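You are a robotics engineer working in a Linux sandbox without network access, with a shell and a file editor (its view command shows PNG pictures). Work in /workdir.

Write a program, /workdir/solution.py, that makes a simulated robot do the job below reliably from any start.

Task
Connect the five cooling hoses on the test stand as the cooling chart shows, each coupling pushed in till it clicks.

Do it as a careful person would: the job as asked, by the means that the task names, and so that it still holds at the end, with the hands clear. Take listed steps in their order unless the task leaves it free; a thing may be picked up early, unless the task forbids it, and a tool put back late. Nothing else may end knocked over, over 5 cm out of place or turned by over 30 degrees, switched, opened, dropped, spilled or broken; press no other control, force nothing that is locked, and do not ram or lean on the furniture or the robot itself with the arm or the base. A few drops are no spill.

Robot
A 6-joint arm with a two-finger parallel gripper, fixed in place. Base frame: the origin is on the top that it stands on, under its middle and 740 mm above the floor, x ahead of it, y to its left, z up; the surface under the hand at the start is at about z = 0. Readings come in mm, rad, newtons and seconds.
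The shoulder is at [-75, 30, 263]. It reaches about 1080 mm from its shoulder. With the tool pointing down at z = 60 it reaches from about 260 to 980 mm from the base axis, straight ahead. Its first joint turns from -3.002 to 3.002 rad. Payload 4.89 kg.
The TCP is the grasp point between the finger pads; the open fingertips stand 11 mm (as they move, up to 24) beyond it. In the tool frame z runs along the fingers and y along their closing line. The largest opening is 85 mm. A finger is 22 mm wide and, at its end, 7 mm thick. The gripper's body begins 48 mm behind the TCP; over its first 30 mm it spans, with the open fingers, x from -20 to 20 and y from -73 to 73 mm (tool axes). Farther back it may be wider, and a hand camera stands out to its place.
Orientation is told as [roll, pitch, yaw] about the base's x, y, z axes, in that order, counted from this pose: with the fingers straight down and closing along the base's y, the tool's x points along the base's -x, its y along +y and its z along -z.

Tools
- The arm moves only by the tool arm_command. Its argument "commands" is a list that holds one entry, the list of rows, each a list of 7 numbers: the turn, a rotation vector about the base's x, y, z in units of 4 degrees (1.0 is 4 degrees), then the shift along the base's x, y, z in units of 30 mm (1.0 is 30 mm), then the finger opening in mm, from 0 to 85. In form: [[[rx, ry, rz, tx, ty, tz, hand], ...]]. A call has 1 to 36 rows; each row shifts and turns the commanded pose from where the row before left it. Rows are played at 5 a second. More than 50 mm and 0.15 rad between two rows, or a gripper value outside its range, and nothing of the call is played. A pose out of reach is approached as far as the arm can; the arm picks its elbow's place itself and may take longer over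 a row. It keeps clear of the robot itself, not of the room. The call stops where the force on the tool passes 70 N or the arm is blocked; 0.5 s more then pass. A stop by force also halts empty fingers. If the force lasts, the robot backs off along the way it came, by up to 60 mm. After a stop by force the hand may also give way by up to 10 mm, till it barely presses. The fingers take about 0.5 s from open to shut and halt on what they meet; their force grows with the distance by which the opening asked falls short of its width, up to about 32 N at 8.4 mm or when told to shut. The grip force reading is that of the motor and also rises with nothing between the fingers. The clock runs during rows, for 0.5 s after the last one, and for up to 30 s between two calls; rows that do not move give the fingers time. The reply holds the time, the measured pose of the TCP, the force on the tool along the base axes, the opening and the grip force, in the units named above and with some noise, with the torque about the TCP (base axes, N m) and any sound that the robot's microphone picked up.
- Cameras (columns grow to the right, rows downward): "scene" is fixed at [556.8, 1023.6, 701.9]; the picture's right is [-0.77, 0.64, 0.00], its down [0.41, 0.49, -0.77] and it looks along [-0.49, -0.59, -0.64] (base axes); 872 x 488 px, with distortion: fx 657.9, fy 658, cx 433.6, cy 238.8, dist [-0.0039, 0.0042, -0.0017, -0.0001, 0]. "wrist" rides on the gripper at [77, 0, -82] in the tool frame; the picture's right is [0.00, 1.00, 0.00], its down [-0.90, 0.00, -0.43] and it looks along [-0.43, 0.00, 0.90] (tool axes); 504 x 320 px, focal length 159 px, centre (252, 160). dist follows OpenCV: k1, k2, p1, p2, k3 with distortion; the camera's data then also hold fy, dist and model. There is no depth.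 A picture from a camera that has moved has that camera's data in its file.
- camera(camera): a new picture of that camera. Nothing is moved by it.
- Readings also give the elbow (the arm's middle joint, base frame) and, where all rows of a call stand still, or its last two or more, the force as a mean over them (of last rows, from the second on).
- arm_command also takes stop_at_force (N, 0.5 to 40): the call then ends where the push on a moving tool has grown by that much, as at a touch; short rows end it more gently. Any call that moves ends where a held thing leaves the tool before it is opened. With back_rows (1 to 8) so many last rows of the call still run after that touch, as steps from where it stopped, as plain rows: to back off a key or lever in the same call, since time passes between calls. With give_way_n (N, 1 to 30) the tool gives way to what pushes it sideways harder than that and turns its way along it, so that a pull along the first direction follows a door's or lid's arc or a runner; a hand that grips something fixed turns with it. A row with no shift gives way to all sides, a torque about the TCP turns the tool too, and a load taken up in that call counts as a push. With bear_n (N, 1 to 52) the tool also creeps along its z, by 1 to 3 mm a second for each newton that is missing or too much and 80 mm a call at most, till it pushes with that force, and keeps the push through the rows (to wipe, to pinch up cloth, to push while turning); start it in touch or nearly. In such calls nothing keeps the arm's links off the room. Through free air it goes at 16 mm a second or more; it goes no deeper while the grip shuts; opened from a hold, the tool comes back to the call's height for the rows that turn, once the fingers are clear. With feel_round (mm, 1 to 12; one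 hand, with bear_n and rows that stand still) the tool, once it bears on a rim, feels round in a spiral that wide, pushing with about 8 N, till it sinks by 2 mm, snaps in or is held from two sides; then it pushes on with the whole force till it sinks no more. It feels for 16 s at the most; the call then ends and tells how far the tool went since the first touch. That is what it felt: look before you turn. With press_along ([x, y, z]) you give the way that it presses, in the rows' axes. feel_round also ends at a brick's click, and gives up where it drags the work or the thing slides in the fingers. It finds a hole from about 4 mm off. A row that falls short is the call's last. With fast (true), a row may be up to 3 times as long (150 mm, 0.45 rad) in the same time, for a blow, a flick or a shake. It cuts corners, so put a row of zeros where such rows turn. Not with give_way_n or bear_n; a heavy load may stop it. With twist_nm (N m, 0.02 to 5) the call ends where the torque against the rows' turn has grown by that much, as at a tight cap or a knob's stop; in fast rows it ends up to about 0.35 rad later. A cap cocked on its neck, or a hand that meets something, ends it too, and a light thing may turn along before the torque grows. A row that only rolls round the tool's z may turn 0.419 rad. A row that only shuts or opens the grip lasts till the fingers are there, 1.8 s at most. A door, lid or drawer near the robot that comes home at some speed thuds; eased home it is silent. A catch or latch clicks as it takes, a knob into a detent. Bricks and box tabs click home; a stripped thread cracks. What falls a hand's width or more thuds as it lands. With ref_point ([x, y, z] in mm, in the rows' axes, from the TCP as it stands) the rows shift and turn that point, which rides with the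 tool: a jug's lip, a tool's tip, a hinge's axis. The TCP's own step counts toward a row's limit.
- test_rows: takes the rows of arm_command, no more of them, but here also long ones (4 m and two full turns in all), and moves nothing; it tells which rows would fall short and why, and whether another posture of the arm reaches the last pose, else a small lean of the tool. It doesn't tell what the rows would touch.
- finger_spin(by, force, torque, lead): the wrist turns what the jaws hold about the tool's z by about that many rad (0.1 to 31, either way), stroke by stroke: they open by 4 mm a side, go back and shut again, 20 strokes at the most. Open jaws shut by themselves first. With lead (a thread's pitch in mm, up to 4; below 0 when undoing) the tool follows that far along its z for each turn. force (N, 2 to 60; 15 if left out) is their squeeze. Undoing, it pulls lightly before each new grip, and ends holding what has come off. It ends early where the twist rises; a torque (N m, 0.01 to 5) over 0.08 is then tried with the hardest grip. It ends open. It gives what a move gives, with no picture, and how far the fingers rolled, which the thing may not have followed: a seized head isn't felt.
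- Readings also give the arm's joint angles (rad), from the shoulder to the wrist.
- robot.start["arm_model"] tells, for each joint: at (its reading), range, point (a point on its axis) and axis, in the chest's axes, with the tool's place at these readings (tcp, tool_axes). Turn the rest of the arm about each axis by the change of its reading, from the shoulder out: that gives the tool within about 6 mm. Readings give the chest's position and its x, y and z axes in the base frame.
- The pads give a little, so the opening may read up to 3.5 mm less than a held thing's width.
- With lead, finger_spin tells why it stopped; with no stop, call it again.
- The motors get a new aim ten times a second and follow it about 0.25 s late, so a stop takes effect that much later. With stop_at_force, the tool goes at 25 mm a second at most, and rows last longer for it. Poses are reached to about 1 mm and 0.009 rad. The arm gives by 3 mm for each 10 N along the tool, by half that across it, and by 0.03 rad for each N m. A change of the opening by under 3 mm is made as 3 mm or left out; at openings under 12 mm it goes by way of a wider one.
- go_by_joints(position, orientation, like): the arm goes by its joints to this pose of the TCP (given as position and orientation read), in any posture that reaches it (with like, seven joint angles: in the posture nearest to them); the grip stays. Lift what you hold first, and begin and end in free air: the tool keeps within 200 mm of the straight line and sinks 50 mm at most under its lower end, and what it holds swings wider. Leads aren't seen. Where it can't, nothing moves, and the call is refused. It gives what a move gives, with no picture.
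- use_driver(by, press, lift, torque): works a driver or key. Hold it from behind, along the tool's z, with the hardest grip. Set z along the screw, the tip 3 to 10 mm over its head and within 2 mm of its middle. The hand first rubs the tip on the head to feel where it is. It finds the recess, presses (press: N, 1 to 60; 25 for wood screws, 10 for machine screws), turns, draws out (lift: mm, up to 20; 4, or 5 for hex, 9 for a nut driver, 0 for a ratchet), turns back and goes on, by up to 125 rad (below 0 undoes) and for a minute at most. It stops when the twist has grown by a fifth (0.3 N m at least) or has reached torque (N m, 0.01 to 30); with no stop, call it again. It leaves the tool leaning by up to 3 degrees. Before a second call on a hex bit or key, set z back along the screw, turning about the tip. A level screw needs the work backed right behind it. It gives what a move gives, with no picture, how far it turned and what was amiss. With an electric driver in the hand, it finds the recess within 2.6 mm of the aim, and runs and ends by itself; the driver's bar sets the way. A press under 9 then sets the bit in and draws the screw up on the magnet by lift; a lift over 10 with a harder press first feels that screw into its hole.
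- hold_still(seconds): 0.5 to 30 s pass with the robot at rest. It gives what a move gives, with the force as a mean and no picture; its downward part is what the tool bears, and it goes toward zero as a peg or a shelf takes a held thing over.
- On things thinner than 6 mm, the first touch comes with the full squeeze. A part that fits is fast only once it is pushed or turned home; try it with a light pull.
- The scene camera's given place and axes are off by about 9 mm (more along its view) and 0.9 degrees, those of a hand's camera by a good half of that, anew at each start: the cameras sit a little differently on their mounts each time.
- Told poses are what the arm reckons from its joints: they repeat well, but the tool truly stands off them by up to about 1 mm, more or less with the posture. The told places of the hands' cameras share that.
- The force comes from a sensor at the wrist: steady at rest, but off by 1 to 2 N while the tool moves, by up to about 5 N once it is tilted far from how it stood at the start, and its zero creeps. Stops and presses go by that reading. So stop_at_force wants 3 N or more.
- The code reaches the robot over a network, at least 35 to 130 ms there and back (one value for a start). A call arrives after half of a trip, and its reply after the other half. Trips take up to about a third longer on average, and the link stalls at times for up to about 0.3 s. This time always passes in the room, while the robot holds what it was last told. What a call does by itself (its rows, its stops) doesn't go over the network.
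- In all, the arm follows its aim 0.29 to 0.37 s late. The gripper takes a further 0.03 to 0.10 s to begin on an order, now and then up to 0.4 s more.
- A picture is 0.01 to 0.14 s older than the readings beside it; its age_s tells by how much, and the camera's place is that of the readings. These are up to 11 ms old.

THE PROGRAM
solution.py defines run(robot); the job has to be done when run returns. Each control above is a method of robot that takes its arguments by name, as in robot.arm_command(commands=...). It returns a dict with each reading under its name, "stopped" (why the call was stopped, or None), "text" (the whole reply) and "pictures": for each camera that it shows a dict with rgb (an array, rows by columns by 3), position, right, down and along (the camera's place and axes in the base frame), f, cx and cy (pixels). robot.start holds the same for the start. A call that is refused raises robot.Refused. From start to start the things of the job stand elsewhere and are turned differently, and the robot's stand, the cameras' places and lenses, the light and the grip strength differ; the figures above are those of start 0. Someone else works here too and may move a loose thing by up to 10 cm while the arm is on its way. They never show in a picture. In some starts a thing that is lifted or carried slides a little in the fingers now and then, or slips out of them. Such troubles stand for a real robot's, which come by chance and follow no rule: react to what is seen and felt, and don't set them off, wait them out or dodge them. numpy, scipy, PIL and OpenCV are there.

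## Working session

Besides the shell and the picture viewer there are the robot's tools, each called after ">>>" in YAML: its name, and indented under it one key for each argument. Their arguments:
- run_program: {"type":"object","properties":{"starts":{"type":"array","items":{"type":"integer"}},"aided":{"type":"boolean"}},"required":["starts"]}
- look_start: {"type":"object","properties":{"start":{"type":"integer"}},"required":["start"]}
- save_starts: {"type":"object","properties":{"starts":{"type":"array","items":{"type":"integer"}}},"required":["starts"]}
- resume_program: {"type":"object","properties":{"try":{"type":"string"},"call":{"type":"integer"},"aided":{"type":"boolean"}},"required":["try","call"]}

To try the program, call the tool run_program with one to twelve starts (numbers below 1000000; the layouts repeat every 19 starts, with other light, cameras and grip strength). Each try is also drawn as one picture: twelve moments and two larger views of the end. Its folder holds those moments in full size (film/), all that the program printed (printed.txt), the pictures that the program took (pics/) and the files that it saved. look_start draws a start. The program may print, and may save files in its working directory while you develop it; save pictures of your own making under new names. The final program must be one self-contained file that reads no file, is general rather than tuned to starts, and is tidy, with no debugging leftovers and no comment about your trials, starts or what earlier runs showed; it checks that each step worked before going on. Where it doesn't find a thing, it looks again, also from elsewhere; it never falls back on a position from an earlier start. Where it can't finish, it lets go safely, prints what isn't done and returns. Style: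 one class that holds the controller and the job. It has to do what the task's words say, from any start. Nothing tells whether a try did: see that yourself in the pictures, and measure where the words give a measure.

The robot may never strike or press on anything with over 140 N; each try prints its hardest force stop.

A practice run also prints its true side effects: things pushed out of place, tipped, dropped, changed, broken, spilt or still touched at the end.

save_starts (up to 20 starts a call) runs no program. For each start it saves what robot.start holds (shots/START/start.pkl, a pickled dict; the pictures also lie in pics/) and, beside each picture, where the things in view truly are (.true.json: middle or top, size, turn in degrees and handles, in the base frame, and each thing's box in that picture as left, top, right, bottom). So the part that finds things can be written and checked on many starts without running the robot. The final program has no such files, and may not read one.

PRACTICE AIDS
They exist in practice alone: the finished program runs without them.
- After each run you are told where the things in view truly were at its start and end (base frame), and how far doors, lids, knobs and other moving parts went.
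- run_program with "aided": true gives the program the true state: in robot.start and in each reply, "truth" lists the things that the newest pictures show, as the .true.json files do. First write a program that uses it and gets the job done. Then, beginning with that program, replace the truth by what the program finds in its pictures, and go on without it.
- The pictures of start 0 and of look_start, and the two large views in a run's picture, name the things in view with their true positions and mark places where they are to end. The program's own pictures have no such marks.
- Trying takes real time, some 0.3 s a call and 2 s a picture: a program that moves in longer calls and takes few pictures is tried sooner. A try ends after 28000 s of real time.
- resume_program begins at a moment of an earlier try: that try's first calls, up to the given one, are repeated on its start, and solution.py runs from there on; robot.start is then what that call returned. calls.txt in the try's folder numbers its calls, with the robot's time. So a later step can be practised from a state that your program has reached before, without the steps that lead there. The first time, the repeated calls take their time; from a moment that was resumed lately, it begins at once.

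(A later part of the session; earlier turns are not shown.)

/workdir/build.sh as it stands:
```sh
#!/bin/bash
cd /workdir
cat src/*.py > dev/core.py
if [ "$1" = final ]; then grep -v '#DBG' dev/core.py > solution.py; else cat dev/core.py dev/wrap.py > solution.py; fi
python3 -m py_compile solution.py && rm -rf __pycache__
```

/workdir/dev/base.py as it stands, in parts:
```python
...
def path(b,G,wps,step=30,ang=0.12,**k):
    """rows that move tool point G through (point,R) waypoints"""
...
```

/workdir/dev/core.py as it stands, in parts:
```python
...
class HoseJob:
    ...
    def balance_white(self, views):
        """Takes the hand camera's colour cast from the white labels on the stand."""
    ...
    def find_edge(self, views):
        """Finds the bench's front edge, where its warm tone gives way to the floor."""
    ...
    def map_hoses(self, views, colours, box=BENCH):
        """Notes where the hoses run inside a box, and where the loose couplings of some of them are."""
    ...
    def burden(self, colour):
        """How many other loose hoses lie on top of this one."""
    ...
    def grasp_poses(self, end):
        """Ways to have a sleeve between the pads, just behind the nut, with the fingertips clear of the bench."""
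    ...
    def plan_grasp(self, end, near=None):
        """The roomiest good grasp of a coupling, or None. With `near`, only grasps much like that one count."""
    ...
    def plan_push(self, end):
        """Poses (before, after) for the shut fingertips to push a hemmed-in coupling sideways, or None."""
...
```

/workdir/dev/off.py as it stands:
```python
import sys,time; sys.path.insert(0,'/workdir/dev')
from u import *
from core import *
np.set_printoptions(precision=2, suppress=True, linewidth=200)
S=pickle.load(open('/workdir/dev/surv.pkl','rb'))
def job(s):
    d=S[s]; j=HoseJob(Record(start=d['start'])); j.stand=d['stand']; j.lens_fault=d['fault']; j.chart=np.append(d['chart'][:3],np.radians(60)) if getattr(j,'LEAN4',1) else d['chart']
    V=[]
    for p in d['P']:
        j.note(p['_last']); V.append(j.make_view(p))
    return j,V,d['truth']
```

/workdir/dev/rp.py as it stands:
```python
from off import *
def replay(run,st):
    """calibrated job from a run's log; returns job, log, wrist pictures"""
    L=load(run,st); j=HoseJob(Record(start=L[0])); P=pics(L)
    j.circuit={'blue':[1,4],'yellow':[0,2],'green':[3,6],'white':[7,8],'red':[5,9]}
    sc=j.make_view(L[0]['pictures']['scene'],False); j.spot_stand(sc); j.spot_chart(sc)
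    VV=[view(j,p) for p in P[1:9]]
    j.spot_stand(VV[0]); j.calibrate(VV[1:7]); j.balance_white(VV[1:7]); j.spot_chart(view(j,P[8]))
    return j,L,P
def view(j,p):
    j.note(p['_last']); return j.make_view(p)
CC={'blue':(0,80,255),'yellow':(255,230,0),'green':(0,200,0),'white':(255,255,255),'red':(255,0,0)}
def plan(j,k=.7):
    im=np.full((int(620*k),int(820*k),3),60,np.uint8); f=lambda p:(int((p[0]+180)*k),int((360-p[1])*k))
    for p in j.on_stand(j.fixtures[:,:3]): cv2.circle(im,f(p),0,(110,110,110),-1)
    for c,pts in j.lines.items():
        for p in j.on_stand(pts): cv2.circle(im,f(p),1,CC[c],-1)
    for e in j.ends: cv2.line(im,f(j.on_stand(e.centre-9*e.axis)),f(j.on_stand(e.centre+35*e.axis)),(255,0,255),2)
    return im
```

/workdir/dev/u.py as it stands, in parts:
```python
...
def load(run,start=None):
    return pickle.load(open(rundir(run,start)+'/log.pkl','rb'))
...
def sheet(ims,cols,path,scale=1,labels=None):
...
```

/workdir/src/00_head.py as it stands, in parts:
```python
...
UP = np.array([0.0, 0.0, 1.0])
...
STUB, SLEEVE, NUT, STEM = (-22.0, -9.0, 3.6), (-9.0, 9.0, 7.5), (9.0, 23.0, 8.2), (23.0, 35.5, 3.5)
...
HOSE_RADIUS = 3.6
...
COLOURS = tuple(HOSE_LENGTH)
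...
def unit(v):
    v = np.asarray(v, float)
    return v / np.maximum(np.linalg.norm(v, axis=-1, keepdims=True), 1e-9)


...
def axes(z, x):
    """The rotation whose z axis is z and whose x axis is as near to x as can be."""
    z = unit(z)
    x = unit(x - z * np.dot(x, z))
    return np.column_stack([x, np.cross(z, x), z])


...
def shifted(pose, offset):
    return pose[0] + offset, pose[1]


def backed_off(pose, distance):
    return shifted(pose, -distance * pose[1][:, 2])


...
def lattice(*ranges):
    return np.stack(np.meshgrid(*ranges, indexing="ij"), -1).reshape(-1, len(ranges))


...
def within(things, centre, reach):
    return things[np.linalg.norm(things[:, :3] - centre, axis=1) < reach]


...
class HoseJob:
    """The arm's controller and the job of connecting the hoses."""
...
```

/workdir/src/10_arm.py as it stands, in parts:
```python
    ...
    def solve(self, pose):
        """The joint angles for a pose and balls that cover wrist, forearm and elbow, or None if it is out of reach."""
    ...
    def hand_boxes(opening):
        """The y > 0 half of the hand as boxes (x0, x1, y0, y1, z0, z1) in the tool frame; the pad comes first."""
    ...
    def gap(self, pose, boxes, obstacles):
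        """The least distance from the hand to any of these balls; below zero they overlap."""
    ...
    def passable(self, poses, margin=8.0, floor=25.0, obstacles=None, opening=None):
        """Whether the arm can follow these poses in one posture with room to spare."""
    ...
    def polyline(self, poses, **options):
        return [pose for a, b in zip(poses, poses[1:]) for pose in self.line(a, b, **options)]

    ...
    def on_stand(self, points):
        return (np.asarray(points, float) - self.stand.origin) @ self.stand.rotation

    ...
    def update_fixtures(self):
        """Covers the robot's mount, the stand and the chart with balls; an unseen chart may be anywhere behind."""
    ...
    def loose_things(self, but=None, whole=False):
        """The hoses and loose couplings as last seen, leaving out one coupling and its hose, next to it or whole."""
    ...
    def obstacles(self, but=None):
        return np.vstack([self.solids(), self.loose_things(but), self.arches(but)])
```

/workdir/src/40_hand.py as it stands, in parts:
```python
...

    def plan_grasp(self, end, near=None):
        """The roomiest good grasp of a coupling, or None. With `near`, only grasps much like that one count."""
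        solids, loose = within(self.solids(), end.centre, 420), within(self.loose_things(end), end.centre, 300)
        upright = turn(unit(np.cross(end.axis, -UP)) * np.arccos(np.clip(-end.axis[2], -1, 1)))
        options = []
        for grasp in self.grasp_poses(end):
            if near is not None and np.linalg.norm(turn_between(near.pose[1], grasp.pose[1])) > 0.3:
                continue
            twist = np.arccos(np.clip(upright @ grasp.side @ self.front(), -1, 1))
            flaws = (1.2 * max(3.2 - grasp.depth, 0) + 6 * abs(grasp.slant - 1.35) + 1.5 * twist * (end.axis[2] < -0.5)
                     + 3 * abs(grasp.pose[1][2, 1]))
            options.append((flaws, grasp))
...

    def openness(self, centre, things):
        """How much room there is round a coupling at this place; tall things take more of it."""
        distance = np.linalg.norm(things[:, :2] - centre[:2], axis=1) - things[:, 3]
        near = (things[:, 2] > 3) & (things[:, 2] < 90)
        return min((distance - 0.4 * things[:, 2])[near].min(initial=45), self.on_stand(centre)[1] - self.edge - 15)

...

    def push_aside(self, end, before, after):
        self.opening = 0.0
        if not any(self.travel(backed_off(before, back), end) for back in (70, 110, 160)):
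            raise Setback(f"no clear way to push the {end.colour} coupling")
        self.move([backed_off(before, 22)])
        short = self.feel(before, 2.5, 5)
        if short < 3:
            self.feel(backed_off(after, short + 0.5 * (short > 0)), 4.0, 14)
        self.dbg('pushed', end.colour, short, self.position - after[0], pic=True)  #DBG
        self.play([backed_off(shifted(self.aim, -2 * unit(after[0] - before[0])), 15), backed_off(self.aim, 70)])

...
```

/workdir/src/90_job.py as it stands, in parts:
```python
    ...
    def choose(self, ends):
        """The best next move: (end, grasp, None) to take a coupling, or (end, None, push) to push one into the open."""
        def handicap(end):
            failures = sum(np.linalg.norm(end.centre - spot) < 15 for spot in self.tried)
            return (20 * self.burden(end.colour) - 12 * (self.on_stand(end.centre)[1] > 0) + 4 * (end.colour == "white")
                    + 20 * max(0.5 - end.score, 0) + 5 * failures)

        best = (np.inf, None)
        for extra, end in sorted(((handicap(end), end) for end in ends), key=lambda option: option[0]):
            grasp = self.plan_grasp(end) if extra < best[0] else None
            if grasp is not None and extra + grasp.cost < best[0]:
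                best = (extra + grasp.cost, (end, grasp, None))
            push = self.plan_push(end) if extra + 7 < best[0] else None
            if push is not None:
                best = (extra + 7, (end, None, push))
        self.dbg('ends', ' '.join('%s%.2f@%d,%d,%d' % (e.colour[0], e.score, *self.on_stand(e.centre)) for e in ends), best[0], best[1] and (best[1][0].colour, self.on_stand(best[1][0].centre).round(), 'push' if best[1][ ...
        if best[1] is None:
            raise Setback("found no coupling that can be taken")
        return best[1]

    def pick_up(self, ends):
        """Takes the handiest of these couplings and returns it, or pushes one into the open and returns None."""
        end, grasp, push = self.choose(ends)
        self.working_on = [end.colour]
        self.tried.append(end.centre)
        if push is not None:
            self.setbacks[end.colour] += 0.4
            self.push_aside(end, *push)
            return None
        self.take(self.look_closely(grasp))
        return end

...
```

```bash
cd /workdir && ./build.sh && cat > dev/p1.py <<'E'
from off import *
import sys
for s in sorted(S) if len(sys.argv)<2 else map(int,sys.argv[1:]):
    j,V,truth=job(s)
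    j.circuit={'blue':[1,4],'yellow':[0,2],'green':[3,6],'white':[7,8],'red':[5,9]}
    HoseJob.dbg=lambda self,*a,**k: None
    j.update_fixtures(); j.balance_white(V); 
    t=time.time()
    j.find_edge(V)
    ends=j.map_hoses(V,COLOURS)
    t1=time.time()
    out=[]
    for e in ends:
        g=j.plan_grasp(e)
        p=j.plan_push(e) if g is None or g.cost>7 else None
        out.append('%s%.2f@%d,%d,%d:%s%s'%(e.colour[0],e.score,*j.on_stand(e.centre),'-' if g is None else '%.1f'%g.cost,'P' if p else ''))
    t2=time.time()
    print(s,'edge',j.edge,'t %.1f %.1f'%(t1-t,t2-t1),'burden',{c[0]:int(j.burden(c)) for c in COLOURS},' '.join(out),flush=True)
E
timeout 560 python3 dev/p1.py
```

```text
0 edge -216.0 t 19.7 15.5 burden {'b': 1, 'y': 0, 'g': 0, 'w': 0, 'r': 0} g0.72@454,71,7:- r0.72@405,-82,7:4.7 b0.67@358,154,8:- g0.64@134,161,7:- y0.62@265,-78,7:18.4P w0.58@121,170,35:- b0.56@29,75,8:- w0.52@153,-131,7:1.4 y0.47@-25,-87,7:2.2 r0.37@66,-102,7:6.6
1 edge -216.0 t 18.4 5.5 burden {'b': 0, 'y': 0, 'g': 0, 'w': 0, 'r': 0} g0.80@415,177,7:0.9 g0.75@78,137,7:- r0.75@354,-73,7:9.0P b0.69@339,79,7:2.5 b0.66@0,63,9:- r0.65@17,-97,7:0.9 y0.61@373,-183,7:0.9 y0.58@89,-162,13:0.3 w0.57@183,-122,16:1.0 w0.55@452,-131,8:0.3
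2 edge -216.0 t 17.7 9.8 burden {'b': 1, 'y': 0, 'g': 0, 'w': 0, 'r': 0} g0.76@28,101,8:- g0.76@362,160,7:0.9 b0.70@469,113,7:0.9 w0.69@306,-57,42:2.4 b0.69@131,73,7:6.9 y0.68@374,-169,10:0.3 r0.67@309,-88,7:18.5 w0.66@454,160,11:0.4 r0.66@-24,-145,7:0.9 y0.50@86,-180,8:0.3
3 edge -214.0 t 16.0 3.9 burden {'b': 0, 'y': 0, 'g': 0, 'w': 0, 'r': 0} g0.74@421,118,7:0.9 b0.74@-10,72,10:- g0.72@81,118,8:4.1 r0.72@463,-93,8:0.9 b0.69@328,78,7:2.6 r0.68@125,-100,7:0.3 w0.56@325,-131,12:0.3 w0.54@57,-152,9:0.4 y0.48@456,-187,7:0.9 y0.44@167,-183,7:0.9
4 edge -214.0 t 16.0 7.6 burden {'b': 0, 'y': 0, 'g': 0, 'w': 0, 'r': 0} g0.76@115,197,8:1.6 r0.74@304,-89,7:3.2 g0.71@443,109,7:0.9 b0.71@375,67,7:-P b0.59@36,62,7:- w0.55@352,-132,10:0.3 y0.49@252,-166,10:0.4 r0.47@-34,-68,7:-P y0.46@-37,-141,7:0.9 w0.44@86,-135,11:2.3
6 edge -216.0 t 14.6 14.6 burden {'b': 0, 'y': 0, 'g': 0, 'w': 0, 'r': 1} g0.73@481,52,7:-P g0.68@143,70,7:6.2 b0.67@351,166,9:- r0.65@327,-68,7:12.3 r0.61@-6,-78,8:7.9P b0.57@23,80,9:7.3P y0.50@140,-61,17:14.2 w0.44@80,-130,9:0.4 w0.41@159,-51,6:- y0.40@418,-141,8:0.3
7 edge -214.0 t 13.5 8.1 burden {'b': 0, 'y': 0, 'g': 0, 'w': 1, 'r': 1} b0.74@375,75,7:14.7 r0.72@355,-73,8:7.7P g0.72@474,87,7:0.9 g0.67@134,97,7:3.2 b0.64@35,68,8:- y0.60@401,-137,7:0.9 w0.50@-41,-72,10:5.9 r0.50@36,-157,8:0.3 w0.50@219,-136,14:0.3
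8 edge -216.0 t 13.8 4.4 burden {'b': 0, 'y': 0, 'g': 1, 'w': 0, 'r': 0} g0.77@8,80,8:- r0.73@302,-83,7:6.0 g0.71@342,112,7:11.1P b0.65@100,186,7:- r0.64@-25,-158,8:0.3 b0.61@423,84,6:0.9 w0.56@342,-137,11:0.3 y0.52@325,-178,9:0.4 y0.44@40,-181,8:0.3
9 edge -216.0 t 13.7 8.4 burden {'b': 0, 'y': 0, 'g': 0, 'w': 0, 'r': 0} g0.78@417,106,7:0.9 b0.72@354,81,7:6.7 r0.71@377,-84,9:3.8 g0.68@80,102,11:5.6 b0.64@14,70,8:- r0.58@38,-92,7:1.4 w0.55@363,-165,10:0.4 y0.50@293,-176,7:6.1 y0.49@6,-164,11:0.3 w0.49@98,-146,11:2.9
10 edge -216.0 t 13.8 6.1 burden {'b': 0, 'y': 0, 'g': 0, 'w': 1, 'r': 0} g0.77@2,155,8:- g0.74@341,115,7:0.9 b0.73@431,75,7:3.7 r0.64@18,-101,7:0.9 r0.63@356,-111,8:0.3 b0.63@90,68,6:- y0.55@480,-115,10:0.4 w0.49@104,-130,9:3.1 y0.41@206,-205,6:0.9 w0.39@357,-208,8:0.3
11 edge -214.0 t 16.1 5.7 burden {'b': 0, 'y': 0, 'g': 0, 'w': 0, 'r': 0} b0.72@335,81,7:7.8 g0.67@147,124,7:0.9 b0.66@-4,80,9:- g0.61@483,86,7:0.9 r0.56@381,-78,8:7.7P r0.49@47,-126,7:0.9 y0.47@151,-155,11:0.3 y0.40@438,-167,8:0.3 w0.37@281,-139,20:2.5
12 edge -216.0 t 15.2 5.0 burden {'b': 0, 'y': 1, 'g': 0, 'w': 0, 'r': 0} g0.78@339,135,7:0.9 g0.77@0,132,7:- r0.75@458,-112,9:0.4 b0.74@349,75,7:4.5 r0.70@120,-100,7:0.9 b0.68@9,80,7:- w0.62@283,-117,7:9.0P y0.54@292,-192,7:0.9 y0.54@12,-115,8:0.3 w0.38@24,-179,11:0.3
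13 edge -214.0 t 16.2 9.5 burden {'b': 0, 'y': 0, 'g': 0, 'w': 0, 'r': 0} g0.77@395,117,7:2.2 r0.74@422,-72,7:11.0P b0.73@395,80,7:3.2 r0.72@84,-86,7:2.9 g0.65@59,78,8:24.0 b0.64@58,60,12:- y0.63@48,-183,9:0.4 y0.62@334,-168,10:0.4 w0.56@120,-132,8:0.3 w0.51@388,-135,9:0.4
14 edge -214.0 t 14.3 10.4 burden {'b': 0, 'y': 0, 'g': 1, 'w': 0, 'r': 0} g0.74@468,50,8:8.5P b0.72@342,183,8:0.3 g0.69@138,128,6:3.2 r0.68@385,-92,8:1.4 b0.64@24,82,7:- r0.53@49,-72,10:23.6 y0.50@-26,-113,7:0.9 y0.49@261,-155,8:0.3 w0.48@340,-134,8:0.3 w0.37@79,-85,9:8.8P
15 edge -214.0 t 13.6 7.2 burden {'b': 0, 'y': 0, 'g': 0, 'w': 0, 'r': 0} g0.75@316,106,7:3.8 g0.75@-22,92,8:- b0.68@416,79,8:2.1 r0.68@313,-78,6:12.2P y0.66@352,-161,9:0.4 r0.63@-23,-126,7:0.9 b0.62@76,75,7:- w0.53@438,-138,8:0.3 y0.45@66,-166,11:0.4 w0.39@172,-121,15:1.9
16 edge -214.0 t 13.6 9.6 burden {'b': 0, 'y': 1, 'g': 0, 'w': 1, 'r': 0} g0.70@431,72,7:5.6 b0.69@479,136,7:- b0.67@142,138,7:5.7 g0.64@91,98,7:- r0.62@371,-138,8:0.4 r0.62@40,-76,8:7.7P w0.60@437,-70,8:7.7P y0.56@274,-70,7:11.8 y0.45@-2,-150,8:0.3 w0.45@187,-161,8:0.3
17 edge -214.0 t 15.1 5.3 burden {'b': 0, 'y': 0, 'g': 0, 'w': 0, 'r': 0} g0.74@23,161,8:- g0.71@361,134,7:0.9 r0.69@403,-121,8:0.3 r0.68@68,-76,7:8.8P b0.66@24,78,7:- b0.65@364,84,7:1.1 y0.59@33,-166,11:0.3 y0.56@319,-180,7:8.0 w0.53@426,-167,10:0.3 w0.49@159,-146,10:0.8
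18 edge -214.0 t 13.6 6.5 burden {'b': 0, 'y': 0, 'g': 0, 'w': 0, 'r': 0} g0.76@338,59,7:- g0.74@0,67,9:- b0.72@401,80,7:2.4 b0.66@69,154,8:- y0.59@352,-184,9:0.4 r0.59@46,-113,8:0.3 r0.57@383,-115,8:0.4 w0.50@268,-144,7:1.3 w0.48@1,-153,13:0.3 y0.48@65,-168,12:4.8
```

```bash
cd /workdir && cat > dev/p2.py <<'E'
from off import *
import sys,os
from rp import plan
HoseJob.dbg=lambda self,*a,**k: None
def mapped(s):
    f='/workdir/dev/cache_%d.pkl'%s
    j,V,truth=job(s)
    j.circuit={'blue':[1,4],'yellow':[0,2],'green':[3,6],'white':[7,8],'red':[5,9]}
    j.update_fixtures()
    if os.path.exists(f):
        j.edge,j.ends,j.lines,j.balance=pickle.load(open(f,'rb'))
    else:
        j.balance_white(V); j.find_edge(V); j.map_hoses(V,COLOURS)
        pickle.dump((j.edge,j.ends,j.lines,j.balance),open(f,'wb'))
    return j,V,truth
def why(j,end):
    solids=within(j.solids(),end.centre,420)
    from collections import Counter
    c=Counter(); best=-99
    for g in j.grasp_poses(end):
        if j.solve(g.pose) is None: c['ik']+=1; continue
        boxes=j.hand_boxes(22); way=[backed_off(g.pose,b) for b in (0,12,30,60)]
        room=min(j.gap(s,boxes,solids) for s in way)
        best=max(best,room)
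        if room<1: c['room']+=1; continue
        if j.passable(way[::3],0.5,0,solids,22): c['ok']+=1
        else: c['links']+=1
    return dict(c),round(best,1)
if __name__=='__main__':
    ims=[]
    for s in map(int,sys.argv[1:]):
        j,V,truth=mapped(s)
        print(s,'stand',j.stand.origin,np.degrees(j.stand.yaw),'chart',j.on_stand([*j.chart[:2],0]),np.degrees(j.chart[2]-j.stand.yaw),'base',j.on_stand([0,0,0]))
        for e in j.ends:
            if e.colour in('blue','green') or j.plan_grasp(e) is None: print('  ',e.colour,j.on_stand(e.centre),e.axis@j.stand.rotation,why(j,e))
        ims.append(plan(j))
    sheet(ims,2,'/workdir/v/plans.png',labels=sys.argv[1:])
E
timeout 560 python3 dev/p2.py 0 6 4 18
```

```text
0 stand [281.66 565.81   0.  ] 225.02911962653 chart [ 61.87 183.99   0.  ] -7.148591731740587 base [599.36 200.62   0.  ]
   green [454.13  71.62   7.11] [ 1.    0.09 -0.01] ({'ik': 11}, -99)
   blue [358.06 154.     8.98] [ 0.95  0.32 -0.08] ({'ik': 18, 'links': 5}, 25.0)
   green [134.66 161.5    7.04] [-0.85  0.52 -0.04] ({'room': 12}, np.float64(-5.3))
   white [121.77 170.41  35.85] [-0.23  0.02 -0.97] ({'room': 88, 'ik': 3}, np.float64(-0.3))
   blue [29.   75.94  8.36] [-1.   -0.02 -0.08] ({'room': 19, 'links': 1}, np.float64(4.4))
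6 stand [281.88 566.45   0.  ] 225.05776915212448 chart [ 83.99 216.82   0.  ] 1.5676055121729384 base [600.06 200.62   0.  ]
   green [481.41  52.57   7.41] [ 0.99 -0.14 -0.02] ({'ik': 14}, -99)
   green [143.29  70.49   7.85] [-1.    0.   -0.06] ({'room': 12, 'ok': 4, 'links': 1}, np.float64(3.2))
   blue [351.03 166.95   9.13] [ 0.94  0.33 -0.1 ] ({'ik': 23, 'links': 2}, 25.0)
   blue [23.81 80.79  9.13] [-0.98 -0.14 -0.1 ] ({'room': 19, 'ok': 3, 'links': 3}, np.float64(15.2))
   white [159.89 -51.03   6.98] [-0.92 -0.39  0.  ] ({'room': 10}, np.float64(-3.4))
4 stand [ 201.75 -200.37    0.  ] 0.04689078278333813 chart [198.49 262.5    0.  ] -1.0 base [-201.58  200.54    0.  ]
   green [115.77 197.7    8.84] [-0.93  0.37 -0.09] ({'ik': 15, 'links': 2, 'ok': 5}, 25.0)
   green [443.75 109.47   7.45] [ 0.97 -0.25 -0.01] ({'ok': 13}, 25.0)
   blue [375.5   67.36   7.15] [1.   0.01 0.  ] ({'room': 10}, np.float64(-0.6))
   blue [36.43 62.83  7.97] [-1.    0.02 -0.04] ({'ik': 13, 'room': 4}, np.float64(-1.8))
   red [-34.68 -68.94   7.18] [-1.    0.05 -0.01] ({'room': 10, 'ik': 2}, np.float64(-1.7))
18 stand [ 201.59 -201.16    0.  ] 0.022861590012298694 chart [282.  212.5   0. ] 4.289155039044352 base [-201.51  201.24    0.  ]
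   green [338.15  59.54   7.29] [ 1.   -0.02 -0.  ] ({'room': 12}, np.float64(-2.6))
   green [-0.8  67.2   9.57] [-0.99  0.07 -0.11] ({'ik': 26, 'room': 2}, np.float64(-6.9))
   blue [401.19  80.82   7.21] [ 0.98 -0.21  0.  ] ({'ok': 10}, np.float64(10.9))
   blue [ 69.83 154.63   8.4 ] [-0.95  0.31 -0.09] ({'ik': 20}, -99)
```

View /workdir/v/plans.png

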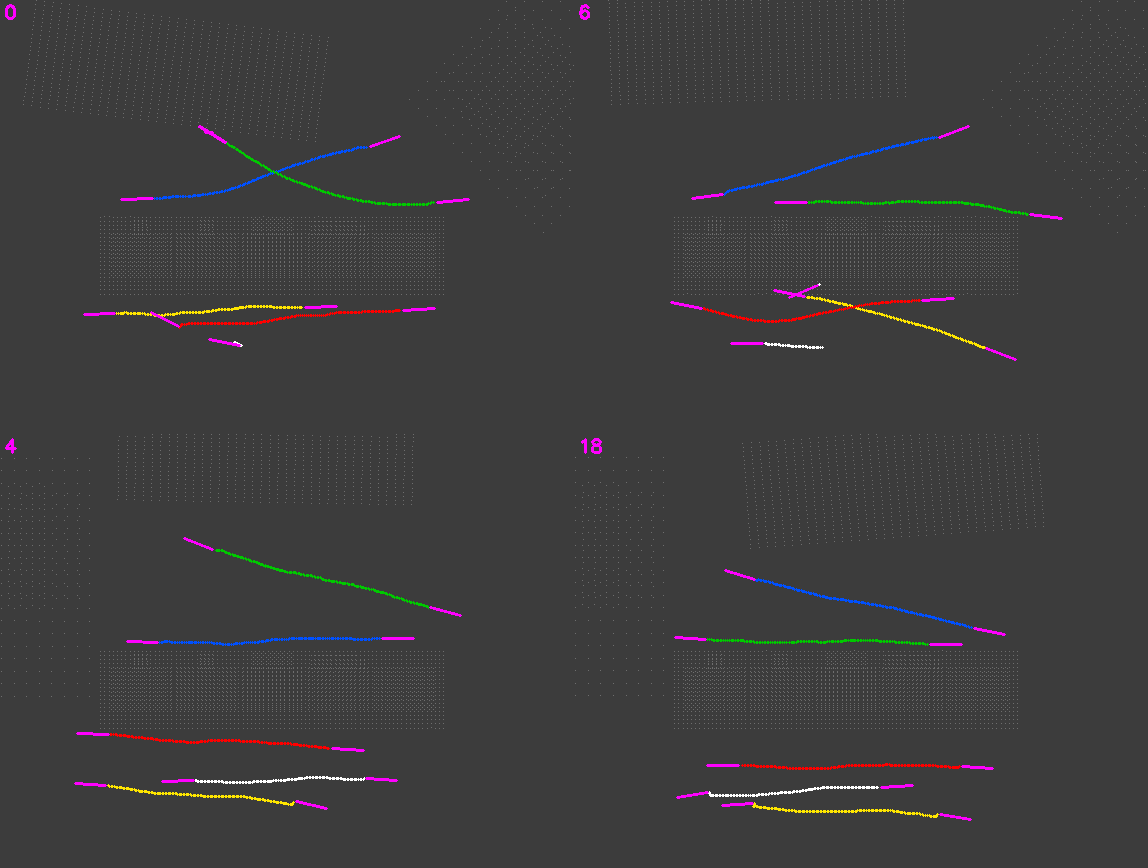

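View /workdir/start0/pics/000_scene.png

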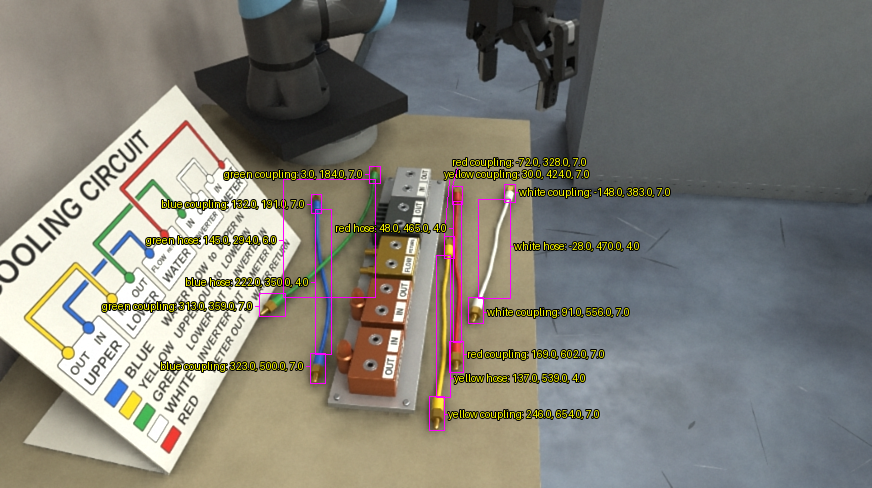

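```bash
cd /workdir && cat > dev/p3.py <<'E'
from p2 import *
s=int(sys.argv[1]); j,V,truth=mapped(s)
print(vars(j.arm))
for e in j.ends:
    if e.colour not in sys.argv[2]: continue
    print(e.colour,j.on_stand(e.centre),e.axis@j.stand.rotation)
    solids=within(j.solids(),e.centre,420)
    for g in j.grasp_poses(e):
        so=j.solve(g.pose)
        z=g.pose[1][:,2]@j.stand.rotation
        if so is None: print('   ik',z,g.depth); continue
        boxes=j.hand_boxes(22); way=[backed_off(g.pose,b) for b in (0,12,30,60)]
        rooms=[min(j.gap(s,boxes[k:k+1],solids) for s in way) for k in range(len(boxes))]
        L=so[1]; d=(spatial.distance.cdist(L[:,:3],solids[:,:3])-solids[:,3]).min(1)
        print('  ',z,g.depth,'room %.1f box %d'%(min(rooms),np.argmin(rooms)),'link %.0f #%d'%(d.min(),d.argmin()),j.on_stand(L[d.argmin(),:3]),'wall %.0f'%(j.on_stand(L[:,:3])[:,1]+L[:,3]).max(), so[0], j.passable(way[::3],0.5,0,solids,22))
E
python3 dev/p3.py 0 blue,green
```

```text
{'shoulder': array([ 60. ,  -0.1, 263. ]), 'side': np.float64(134.01175981608918), 'upper': np.float64(425.04404017704155), 'fore': np.float64(392.0132433668299), 'wrist': np.float64(99.9923667422283), 'hand': np.float64(242.08078), 'limits': array([[-2.97,  2.97],
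       [-1.66,  1.95],
       [ 0.03,  2.86],
       [-1.15,  4.76],
       [-2.97,  2.97],
       [-3.05,  3.05]])}
green [454.13  71.62   7.11] [ 1.    0.09 -0.01]
   ik [ 0.06  0.01 -1.  ] 4.5
   ik [ 0.16  0.02 -0.99] 2.2
   ik [ 0.05  0.08 -1.  ] 3.2
   ik [ 0.16  0.09 -0.98] 1.2
   ik [ 0.06 -0.06 -1.  ] 3.2
   ik [ 0.17 -0.05 -0.98] 1.2
   ik [ 0.05  0.15 -0.99] 2.2
   ik [ 0.07 -0.13 -0.99] 2.2
   ik [ 0.17 -0.12 -0.98] 0.3
   ik [ 0.04  0.23 -0.97] 1.2
   ik [ 0.08 -0.22 -0.97] 1.2
blue [358.06 154.     8.98] [ 0.95  0.32 -0.08]
   ik [-0.01  0.02 -1.  ] 6.0
   ik [ 0.09  0.05 -0.99] 4.5
   [ 0.18  0.08 -0.98] 2.2 room 17.5 box 11 link 20 #9 [420.46 255.29 337.84] wall 318 [0.7  0.27 2.8  2.89 1.67 2.74] False
   ik [-0.04  0.08 -1.  ] 4.5
   ik [ 0.06  0.12 -0.99] 3.2
   [ 0.16  0.15 -0.98] 1.2 room 22.3 box 11 link 21 #9 [417.   246.04 336.35] wall 308 [0.77 0.28 2.79 2.91 1.72 2.83] False
   ik [ 0.01 -0.05 -1.  ] 6.0
   ik [ 0.11 -0.01 -0.99] 3.2
   [ 0.21  0.02 -0.98] 1.2 room 11.9 box 11 link 22 #9 [423.35 263.95 340.83] wall 327 [0.63 0.25 2.8  2.84 1.62 2.66] False
   ik [-0.06  0.15 -0.99] 4.5
   ik [ 0.04  0.18 -0.98] 2.2
   [ 0.14  0.21 -0.97] 0.3 room 25.0 box 0 link 25 #9 [412.75 236.21 334.42] wall 298 [0.83 0.29 2.78 2.92 1.78 2.91] False
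   ik [ 0.03 -0.11 -0.99] 4.5
   ik [ 0.13 -0.08 -0.99] 3.2
   [ 0.23 -0.04 -0.97] 0.3 room 5.3 box 11 link 26 #6 [411.98 243.19 287.6 ] wall 335 [0.57 0.23 2.8  2.79 1.58 2.58] False
   ik [-0.08  0.23 -0.97] 3.2
   ik [ 0.02  0.26 -0.96] 1.2
   ik [ 0.06 -0.19 -0.98] 3.2
   ik [ 0.16 -0.16 -0.97] 2.2
   ik [-0.12  0.34 -0.93] 1.2
   ik [ 0.1  -0.3  -0.95] 2.2
   ik [ 0.2  -0.27 -0.94] 0.3
   ik [ 0.15 -0.45 -0.88] 0.3
green [134.66 161.5    7.04] [-0.85  0.52 -0.04]
   [-0.02  0.02 -1.  ] 4.5 room -9.5 box 10 link 1 #7 [259.22 295.59 265.17] wall 338 [0.68 0.47 2.39 2.88 1.59 0.44] False
   [-0.11  0.08 -0.99] 2.2 room -8.0 box 1 link 3 #7 [277.63 284.88 254.76] wall 327 [0.71 0.49 2.44 3.05 1.64 0.46] False
   [-0.06 -0.03 -1.  ] 3.2 room -12.6 box 11 link -11 #7 [274.51 306.13 263.23] wall 348 [0.64 0.47 2.42 2.94 1.53 0.4 ] False
   [-0.15  0.02 -0.99] 1.2 room -9.6 box 10 link -7 #7 [292.93 295.32 252.2 ] wall 337 [0.67 0.49 2.48 3.11 1.57 0.43] False
   [ 0.01  0.08 -1.  ] 3.2 room -7.6 box 1 link 13 #7 [244.04 284.51 268.94] wall 327 [0.72 0.47 2.35 2.82 1.66 0.47] False
   [-0.07  0.14 -0.99] 1.2 room -7.6 box 1 link 15 #7 [262.64 273.81 258.54] wall 316 [0.75 0.49 2.41 2.97 1.71 0.5 ] False
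   [-0.09 -0.09 -0.99] 2.2 room -16.3 box 11 link -6 #8 [286.06 296.55 260.24] wall 358 [0.59 0.47 2.46 3.   1.46 0.36] False
   [-0.18 -0.04 -0.98] 0.3 room -13.7 box 11 link 7 #8 [305.1  285.52 248.78] wall 347 [0.62 0.49 2.51 3.18 1.5  0.4 ] False
   [ 0.05  0.14 -0.99] 2.2 room -7.3 box 1 link 25 #7 [228.86 272.95 271.6 ] wall 315 [0.76 0.48 2.32 2.75 1.72 0.51] False
   [-0.04  0.2  -0.98] 0.3 room -7.0 box 1 link 28 #7 [247.73 262.26 261.42] wall 304 [0.79 0.49 2.37 2.9  1.77 0.53] False
   [-0.14 -0.17 -0.98] 1.2 room -14.6 box 11 link 3 #8 [304.21 308.52 255.26] wall 370 [0.53 0.47 2.5  3.06 1.37 0.31] False
   [ 0.09  0.22 -0.97] 1.2 room -5.3 box 0 link 41 #7 [210.   257.98 273.5 ] wall 300 [0.8  0.49 2.27 2.66 1.79 0.56] False
blue [29.   75.94  8.36] [-1.   -0.02 -0.08]
   [ 0.01  0.02 -1.  ] 6.0 room -6.5 box 3 link 73 #7 [117.71 230.55 268.94] wall 273 [0.86 0.62 2.01 2.61 1.59 0.05] False
   [-0.09  0.02 -1.  ] 3.2 room -4.4 box 3 link 65 #7 [144.23 231.34 259.05] wall 273 [0.86 0.61 2.09 2.78 1.6  0.05] False
   [-0.2   0.02 -0.98] 1.2 room -1.7 box 3 link 55 #7 [169.68 232.14 245.57] wall 274 [0.87 0.61 2.16 2.96 1.61 0.05] False
   [ 0.01 -0.04 -1.  ] 4.5 room -5.5 box 3 link 60 #7 [122.75 245.58 270.02] wall 288 [0.83 0.61 2.02 2.62 1.53 0.02] False
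   [-0.09 -0.05 -0.99] 3.2 room -6.1 box 3 link 51 #7 [149.49 246.08 258.6 ] wall 288 [0.83 0.6  2.1  2.8  1.53 0.03] False
   [-0.19 -0.05 -0.98] 1.2 room -1.1 box 3 link 42 #7 [175.1  246.46 245.1 ] wall 288 [0.83 0.61 2.17 2.98 1.53 0.04] False
   [ 0.01  0.09 -1.  ] 4.5 room -7.2 box 9 link 88 #7 [112.69 215.27 270.03] wall 259 [0.89 0.62 1.99 2.59 1.66 0.08] False
   [-0.09  0.09 -0.99] 3.2 room -5.9 box 3 link 78 #7 [139.08 216.4  258.66] wall 258 [0.9  0.61 2.07 2.77 1.67 0.08] False
   [-0.2   0.09 -0.98] 0.3 room -1.1 box 3 link 69 #7 [164.54 217.54 246.06] wall 260 [0.9  0.62 2.14 2.95 1.68 0.07] False
   [ 0.01 -0.11 -0.99] 4.5 room -5.8 box 3 link 46 #7 [127.83 260.38 268.77] wall 302 [ 0.79  0.6   2.04  2.63  1.46 -0.  ] False
   [-0.09 -0.11 -0.99] 2.2 room -4.5 box 3 link 38 #7 [154.94 260.63 258.31] wall 303 [0.79 0.6  2.12 2.8  1.46 0.01] False
   [-0.19 -0.11 -0.97] 0.3 room -1.8 box 3 link 29 #7 [180.84 260.57 244.67] wall 303 [0.79 0.6  2.19 2.99 1.46 0.02] False
   [ 0.01  0.16 -0.99] 3.2 room -6.6 box 9 link 102 #7 [107.72 199.72 270.08] wall 250 [0.93 0.63 1.97 2.57 1.73 0.11] False
   [-0.1   0.16 -0.98] 2.2 room -5.6 box 3 link 92 #7 [134.12 201.2  258.41] wall 249 [0.93 0.62 2.05 2.75 1.74 0.1 ] False
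   [ 0.01 -0.2  -0.98] 3.2 room -1.6 box 3 link 29 #7 [134.23 278.63 267.37] wall 321 [ 0.75  0.6   2.05  2.63  1.37 -0.04] False
   [-0.09 -0.2  -0.98] 1.2 room -1.0 box 3 link 21 #7 [161.81 278.44 256.54] wall 320 [ 0.75  0.59  2.13  2.81  1.37 -0.02] False
   [ 0.01  0.25 -0.97] 2.2 room -6.9 box 12 link 118 #7 [101.68 180.16 268.34] wall 239 [0.97 0.64 1.95 2.54 1.82 0.15] False
   [-0.1   0.24 -0.96] 0.3 room -6.9 box 12 link 109 #7 [128.12 181.84 257.54] wall 238 [0.97 0.63 2.03 2.72 1.83 0.13] False
   [ 0.01 -0.32 -0.95] 1.2 room 4.4 box 3 link 4 #7 [143.06 303.45 263.49] wall 345 [ 0.69  0.6   2.07  2.63  1.25 -0.1 ] False
   [-0.    0.36 -0.93] 1.2 room -6.5 box 3 link 141 #7 [ 93.58 152.84 263.37] wall 224 [1.02 0.67 1.91 2.49 1.93 0.2 ] False
```

```bash
cd /workdir && python3 - <<'E'
import re
p='src/40_hand.py'; s=open(p).read()
a=s.index("    def openness(self"); b=s.index("    def push_aside(")
new='''    def shoves(self, end):
        """Ways to move a coupling over the bench: its shift, and where fingertips may bear as (point, their height)."""
        across = unit(np.cross(UP, end.axis))
        ahead, low, high = np.cross(across, UP), max(end.centre[2] - 4.5, 2.5), end.centre[2] + 4.2
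        tube = self.lines[end.colour]
        reach = np.linalg.norm(tube - end.centre, axis=1)
        tube = [tube[np.argmin(np.abs(reach - far))] for far in (35, 55, 80) if (np.abs(reach - far) < 4).any()]
        for way in (across, -across):
            flank = [end.centre + along * end.axis - NUT[2] * way for along in (3, -4, 10)]
            spots = ([(point, low) for point in flank] + [(point, high) for point in flank]
                     + [(point - HOSE_RADIUS * way, max(point[2] - 3, 1.5)) for point in tube])
            for distance in (22, 32, 48, 68):
                yield distance * way, spots
        for distance in (30, 55, 90, 140):
            yield distance * ahead, [(end.centre + SLEEVE[0] * end.axis, high + 0.5)]

    def fingertip_poses(self, point, height, way):
        """Poses with the shut fingertips at this height, just short of a point that they are to push along `way`."""
        corners, sideways = lattice([-11, 11], [-7, 7], [23.7]), np.cross(UP, way)
        leans = sorted(lattice([0.15, 0, 0.35, -0.25, 0.6], [0, 0.25, -0.25, 0.5, -0.5]), key=lambda k: abs(k - (0.1, 0)).sum())
        for (back, aside), x in ((lean, x) for lean in leans for x in (way, -way, sideways, -sideways)):
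            rotation = axes(-UP - np.tan(back) * way + np.tan(aside) * sideways, x)
            tips = corners @ rotation.T
            leading = tips[np.argsort(tips @ way)[2:]]
            if leading[:, 2].min() - tips[:, 2].min() < 3.5:
                edge = leading.mean(0)
                for standoff in (2.5, 5.0):
                    yield (point - edge - standoff * way) * (1, 1, 0) + (height - tips[:, 2].min()) * UP, rotation

    def plan_push(self, end):
        """How the shut fingertips can push a hemmed-in coupling to where it is easy to take, or None."""
        solids, others = within(self.solids(), end.centre, 500), self.loose_things(end, whole=True)
        things, boxes = within(self.obstacles(), end.centre, 250), self.hand_boxes(0.0)
        options = []
        for shift, spots in self.shoves(end):
            moved = Record(colour=end.colour, centre=end.centre + shift, axis=end.axis)
            track = np.linspace(end.centre + shift / 3, moved.centre, 8) + 8 * end.axis
            if (spatial.distance.cdist(track, solids[:, :3]).min() > 7 and self.on_stand(moved.centre)[1] > self.edge + 30):
                grasp = self.plan_grasp(moved, loose=others)
                if grasp is not None:
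                    options.append((grasp.cost + np.linalg.norm(shift) / 40, shift, spots))
        for cost, shift, spots in sorted(options, key=lambda option: option[0]):
            for before in (pose for spot in spots for pose in self.fingertip_poses(*spot, unit(shift))):
                after = shifted(before, shift + 3 * unit(shift))
                if self.gap(before, boxes, things) < 0.7 or self.gap(backed_off(before, 10), boxes, things) < 0.7:
                    continue
                steps = self.polyline([backed_off(before, 70), before, after, backed_off(after, 70)], step=15.0)
                if self.passable(steps, 0.7, 1.0, solids, opening=0.0):
                    return Record(cost=cost, before=before, after=after)
        return None

'''
s=s[:a]+new+s[b:]
s=s.replace('''    def plan_grasp(self, end, near=None):''','''    def plan_grasp(self, end, near=None, loose=None):''')
s=s.replace('''        solids, loose = within(self.solids(), end.centre, 420), within(self.loose_things(end), end.centre, 300)
''','''        solids = within(self.solids(), end.centre, 420)
        loose = within(self.loose_things(end) if loose is None else loose, end.centre, 300)
''')
s=s.replace('''    def push_aside(self, end, before, after):
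        self.opening = 0.0
''','''    def push_aside(self, end, push):
        before, after, self.opening = push.before, push.after, 0.0
''')
open(p,'w').write(s)
p='src/90_job.py'; s=open(p).read()
s=s.replace('''            push = self.plan_push(end) if extra + 7 < best[0] else None
            if push is not None:
                best = (extra + 7, (end, None, push))
''','''            push = self.plan_push(end) if extra + 7 < best[0] else None
            if push is not None and extra + 5 + push.cost < best[0]:
                best = (extra + 5 + push.cost, (end, None, push))
''').replace("self.push_aside(end, *push)","self.push_aside(end, push)")
open(p,'w').write(s)
E
./build.sh; cat > dev/p4.py <<'E'
from p2 import *
for s in sorted(S) if len(sys.argv)<2 else map(int,sys.argv[1:]):
    j,V,truth=mapped(s)
    for e in j.ends:
        g=j.plan_grasp(e)
        if g is None or g.cost>7:
            t=time.time(); p=j.plan_push(e)
            print(s,e.colour,j.on_stand(e.centre).round(),g and round(g.cost,1),'%.1fs'%(time.time()-t),p and ('cost %.1f'%p.cost,((p.after[0]-p.before[0])@j.stand.rotation).round(),'at',j.on_stand(p.before[0]+23.7*p.before[1][:,2]).round(),'z',p.before[1][:,2]@j.stand.rotation),flush=True)
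E
(timeout 550 python3 dev/p4.py 0 6 4 18 7 16 > v/a.txt &  timeout 550 python3 dev/p4.py 1 2 3 8 9 10 11 12 13 14 15 17 > v/b.txt; wait); cat v/a.txt v/b.txt | sed 's/array//g'
```

```text
0 green [454.  72.   7.] None 4.9s None
0 blue [358. 154.   9.] None 4.9s None
0 green [135. 161.   7.] None 8.3s ('cost 3.8', ([-26., -44.,   0.]), 'at', ([174., 157.,  10.]), 'z', ([ 0.11,  0.58, -0.81]))
0 yellow [265. -79.   7.] 18.4 11.7s ('cost 2.1', ([  2., -51.,   0.]), 'at', ([267., -57.,  13.]), 'z', ([-0.01,  0.15, -0.99]))
0 white [122. 170.  36.] None 39.2s ('cost 5.2', ([-143.,   11.,    0.]), 'at', ([133., 170.,  47.]), 'z', ([-0.18,  0.48, -0.86]))
0 blue [29. 76.  8.] None 20.4s ('cost 2.4', ([-1., 51.,  0.]), 'at', ([83., 62.,  4.]), 'z', ([ 0.25,  0.  , -0.97]))
6 green [481.  53.   7.] None 8.6s ('cost 3.3', ([ -5., -35.,   0.]), 'at', ([487.,  73.,  15.]), 'z', ([ 0.05,  0.34, -0.94]))
6 blue [351. 167.   9.] None 7.7s ('cost 10.5', ([ 24., -67.,   0.]), 'at', ([346., 188.,   9.]), 'z', ([ 0.4 ,  0.28, -0.87]))
6 red [327. -69.   7.] 12.3 7.3s ('cost 6.3', ([  4., -71.,   0.]), 'at', ([329., -47.,  13.]), 'z', ([-0.01,  0.15, -0.99]))
6 red [ -7. -78.   8.] 7.9 7.6s ('cost 0.9', ([ -5., -25.,   0.]), 'at', ([ -5., -57.,  14.]), 'z', ([ 0.03,  0.15, -0.99]))
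6 blue [24. 81.  9.] 7.3 13.0s ('cost 0.9', ([-4., 25.,  0.]), 'at', ([31., 61., 10.]), 'z', ([-0.47, -0.07, -0.88]))
6 yellow [140. -61.  18.] 14.2 19.2s ('cost 3.4', ([ -7., -34.,   0.]), 'at', ([141., -44.,  29.]), 'z', ([-0.39,  0.39, -0.84]))
6 white [160. -51.   7.] None 17.4s ('cost 12.7', ([-132.,  -56.,    0.]), 'at', ([177., -44.,  16.]), 'z', ([ 0.22,  0.35, -0.91]))
4 blue [376.  67.   7.] None 7.0s ('cost 1.5', ([-0., 25.,  0.]), 'at', ([379.,  46.,  13.]), 'z', ([ 0.  , -0.15, -0.99]))
4 blue [36. 63.  8.] None 2.9s None
4 red [-35. -69.   7.] None 5.3s ('cost 1.7', ([ -2., -35.,   0.]), 'at', ([-37., -47.,  13.]), 'z', ([ 0.01,  0.15, -0.99]))
18 green [338.  60.   7.] None 14.4s ('cost 4.4', ([143.,  -3.,   0.]), 'at', ([316.,  60.,  14.]), 'z', ([-0.15,  0.  , -0.99]))
18 green [-1. 67. 10.] None 2.3s None
18 blue [ 70. 155.   8.] None 3.9s None
7 blue [375.  76.   8.] 14.7 8.8s ('cost 2.3', ([-2., 51.,  0.]), 'at', ([379.,  54.,  14.]), 'z', ([ 0.01, -0.15, -0.99]))
7 red [355. -73.   9.] 7.7 11.5s ('cost 3.8', ([143.,  -6.,   0.]), 'at', ([330., -72.,  15.]), 'z', ([-0.15,  0.01, -0.99]))
7 blue [36. 68.  8.] None 3.6s None
16 blue [480. 136.   7.] None 5.6s ('cost 2.3', ([58., -5.,  0.]), 'at', ([457., 138.,  15.]), 'z', ([-0.12,  0.26, -0.96]))
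16 green [92. 98.  7.] None 5.3s ('cost 11.3', ([ 2., 25.,  0.]), 'at', ([87., 77.,  6.]), 'z', ([-0.26, -0.12, -0.96]))
16 red [ 40. -77.   8.] 7.7 9.7s ('cost 0.9', ([ -1., -25.,   0.]), 'at', ([ 38., -55.,  14.]), 'z', ([ 0.01,  0.15, -0.99]))
16 white [437. -71.   9.] 7.7 4.1s ('cost 1.1', ([  4., -25.,   0.]), 'at', ([437., -49.,  15.]), 'z', ([-0.02,  0.15, -0.99]))
16 yellow [274. -71.   7.] 11.8 5.1s ('cost 10.1', ([ 11., -70.,   0.]), 'at', ([274., -49.,  13.]), 'z', ([-0.02,  0.15, -0.99]))
1 green [ 78. 138.   8.] None 6.7s ('cost 4.7', ([  1., -35.,   0.]), 'at', ([ 75., 161.,   8.]), 'z', ([-0.25,  0.32, -0.91]))
1 red [355. -73.   8.] 9.0 5.4s ('cost 1.6', ([  5., -24.,   0.]), 'at', ([353., -52.,  14.]), 'z', ([-0.03,  0.15, -0.99]))
1 blue [-0. 63.  9.] None 2.9s None
2 green [ 29. 101.   9.] None 4.1s None
2 red [310. -89.   7.] 18.5 11.8s ('cost 1.7', ([  5., -25.,   0.]), 'at', ([316., -70.,  16.]), 'z', ([-0.29,  0.28, -0.91]))
3 blue [-10.  72.  10.] None 3.2s None
8 green [ 8. 80.  9.] None 4.0s None
8 green [342. 112.   7.] 11.1 10.8s ('cost 4.4', ([142., -14.,   0.]), 'at', ([320., 114.,  14.]), 'z', ([-0.15,  0.02, -0.99]))
8 blue [100. 187.   7.] None 3.0s None
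9 blue [15. 71.  8.] None 1.9s None
10 green [  3. 156.   8.] None 3.1s None
10 blue [91. 69.  7.] None 12.3s None
11 blue [335.  82.   8.] 7.8 11.6s ('cost 4.5', ([-1., 51.,  0.]), 'at', ([338.,  60.,  13.]), 'z', ([ 0.  , -0.15, -0.99]))
11 blue [-4. 81. 10.] None 2.9s None
11 red [382. -78.   9.] 7.7 8.1s ('cost 0.9', ([  3., -25.,   0.]), 'at', ([383., -56.,  15.]), 'z', ([-0.02,  0.15, -0.99]))
12 green [ -0. 132.   8.] None 4.6s None
12 blue [ 9. 80.  8.] None 3.3s None
12 white [ 284. -118.    8.] 9.0 8.4s ('cost 1.5', ([  3., -25.,   0.]), 'at', ([291., -97.,   8.]), 'z', ([-0.21, -0.27, -0.94]))
13 red [423. -73.   7.] 11.0 5.1s ('cost 1.5', ([  1., -25.,   0.]), 'at', ([425., -51.,  13.]), 'z', ([-0.01,  0.15, -0.99]))
13 green [60. 78.  9.] 24.0 1.7s None
13 blue [59. 61. 12.] None 11.5s ('cost 25.0', ([ 1., 25.,  0.]), 'at', ([55., 43., 22.]), 'z', ([-0.48, -0.11, -0.87]))
14 green [468.  50.   8.] 8.5 7.9s ('cost 1.1', ([32., -7.,  0.]), 'at', ([446.,  55.,  14.]), 'z', ([-0.15,  0.03, -0.99]))
14 blue [24. 83.  8.] None 2.3s None
14 red [ 49. -72.  10.] 23.6 13.6s ('cost 5.5', ([ -3., -71.,   0.]), 'at', ([ 47., -51.,  16.]), 'z', ([ 0.01,  0.15, -0.99]))
14 white [ 79. -85.   9.] 8.8 11.4s ('cost 3.9', ([ -1., -25.,   0.]), 'at', ([ 77., -63.,  15.]), 'z', ([ 0.01,  0.15, -0.99]))
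15 green [-23.  92.   8.] None 2.3s None
15 red [314. -78.   7.] 12.2 5.5s ('cost 3.6', ([  3., -25.,   0.]), 'at', ([314., -56.,  13.]), 'z', ([-0.02,  0.15, -0.99]))
15 blue [77. 75.  8.] None 5.6s ('cost 18.1', ([ 0., 35.,  0.]), 'at', ([75., 54., 18.]), 'z', ([-0.46, -0.3 , -0.84]))
17 green [ 23. 162.   8.] None 2.6s None
17 red [ 69. -77.   8.] 8.8 5.6s ('cost 0.9', ([ -3., -25.,   0.]), 'at', ([ 68., -55.,  14.]), 'z', ([ 0.02,  0.15, -0.99]))
17 blue [24. 78.  8.] None 2.2s None
17 yellow [ 320. -180.    7.] 8.0 3.2s ('cost 8.1', ([ 3., 51.,  0.]), 'at', ([ 322., -202.,    4.]), 'z', ([-0.01, -0.15, -0.99]))
```

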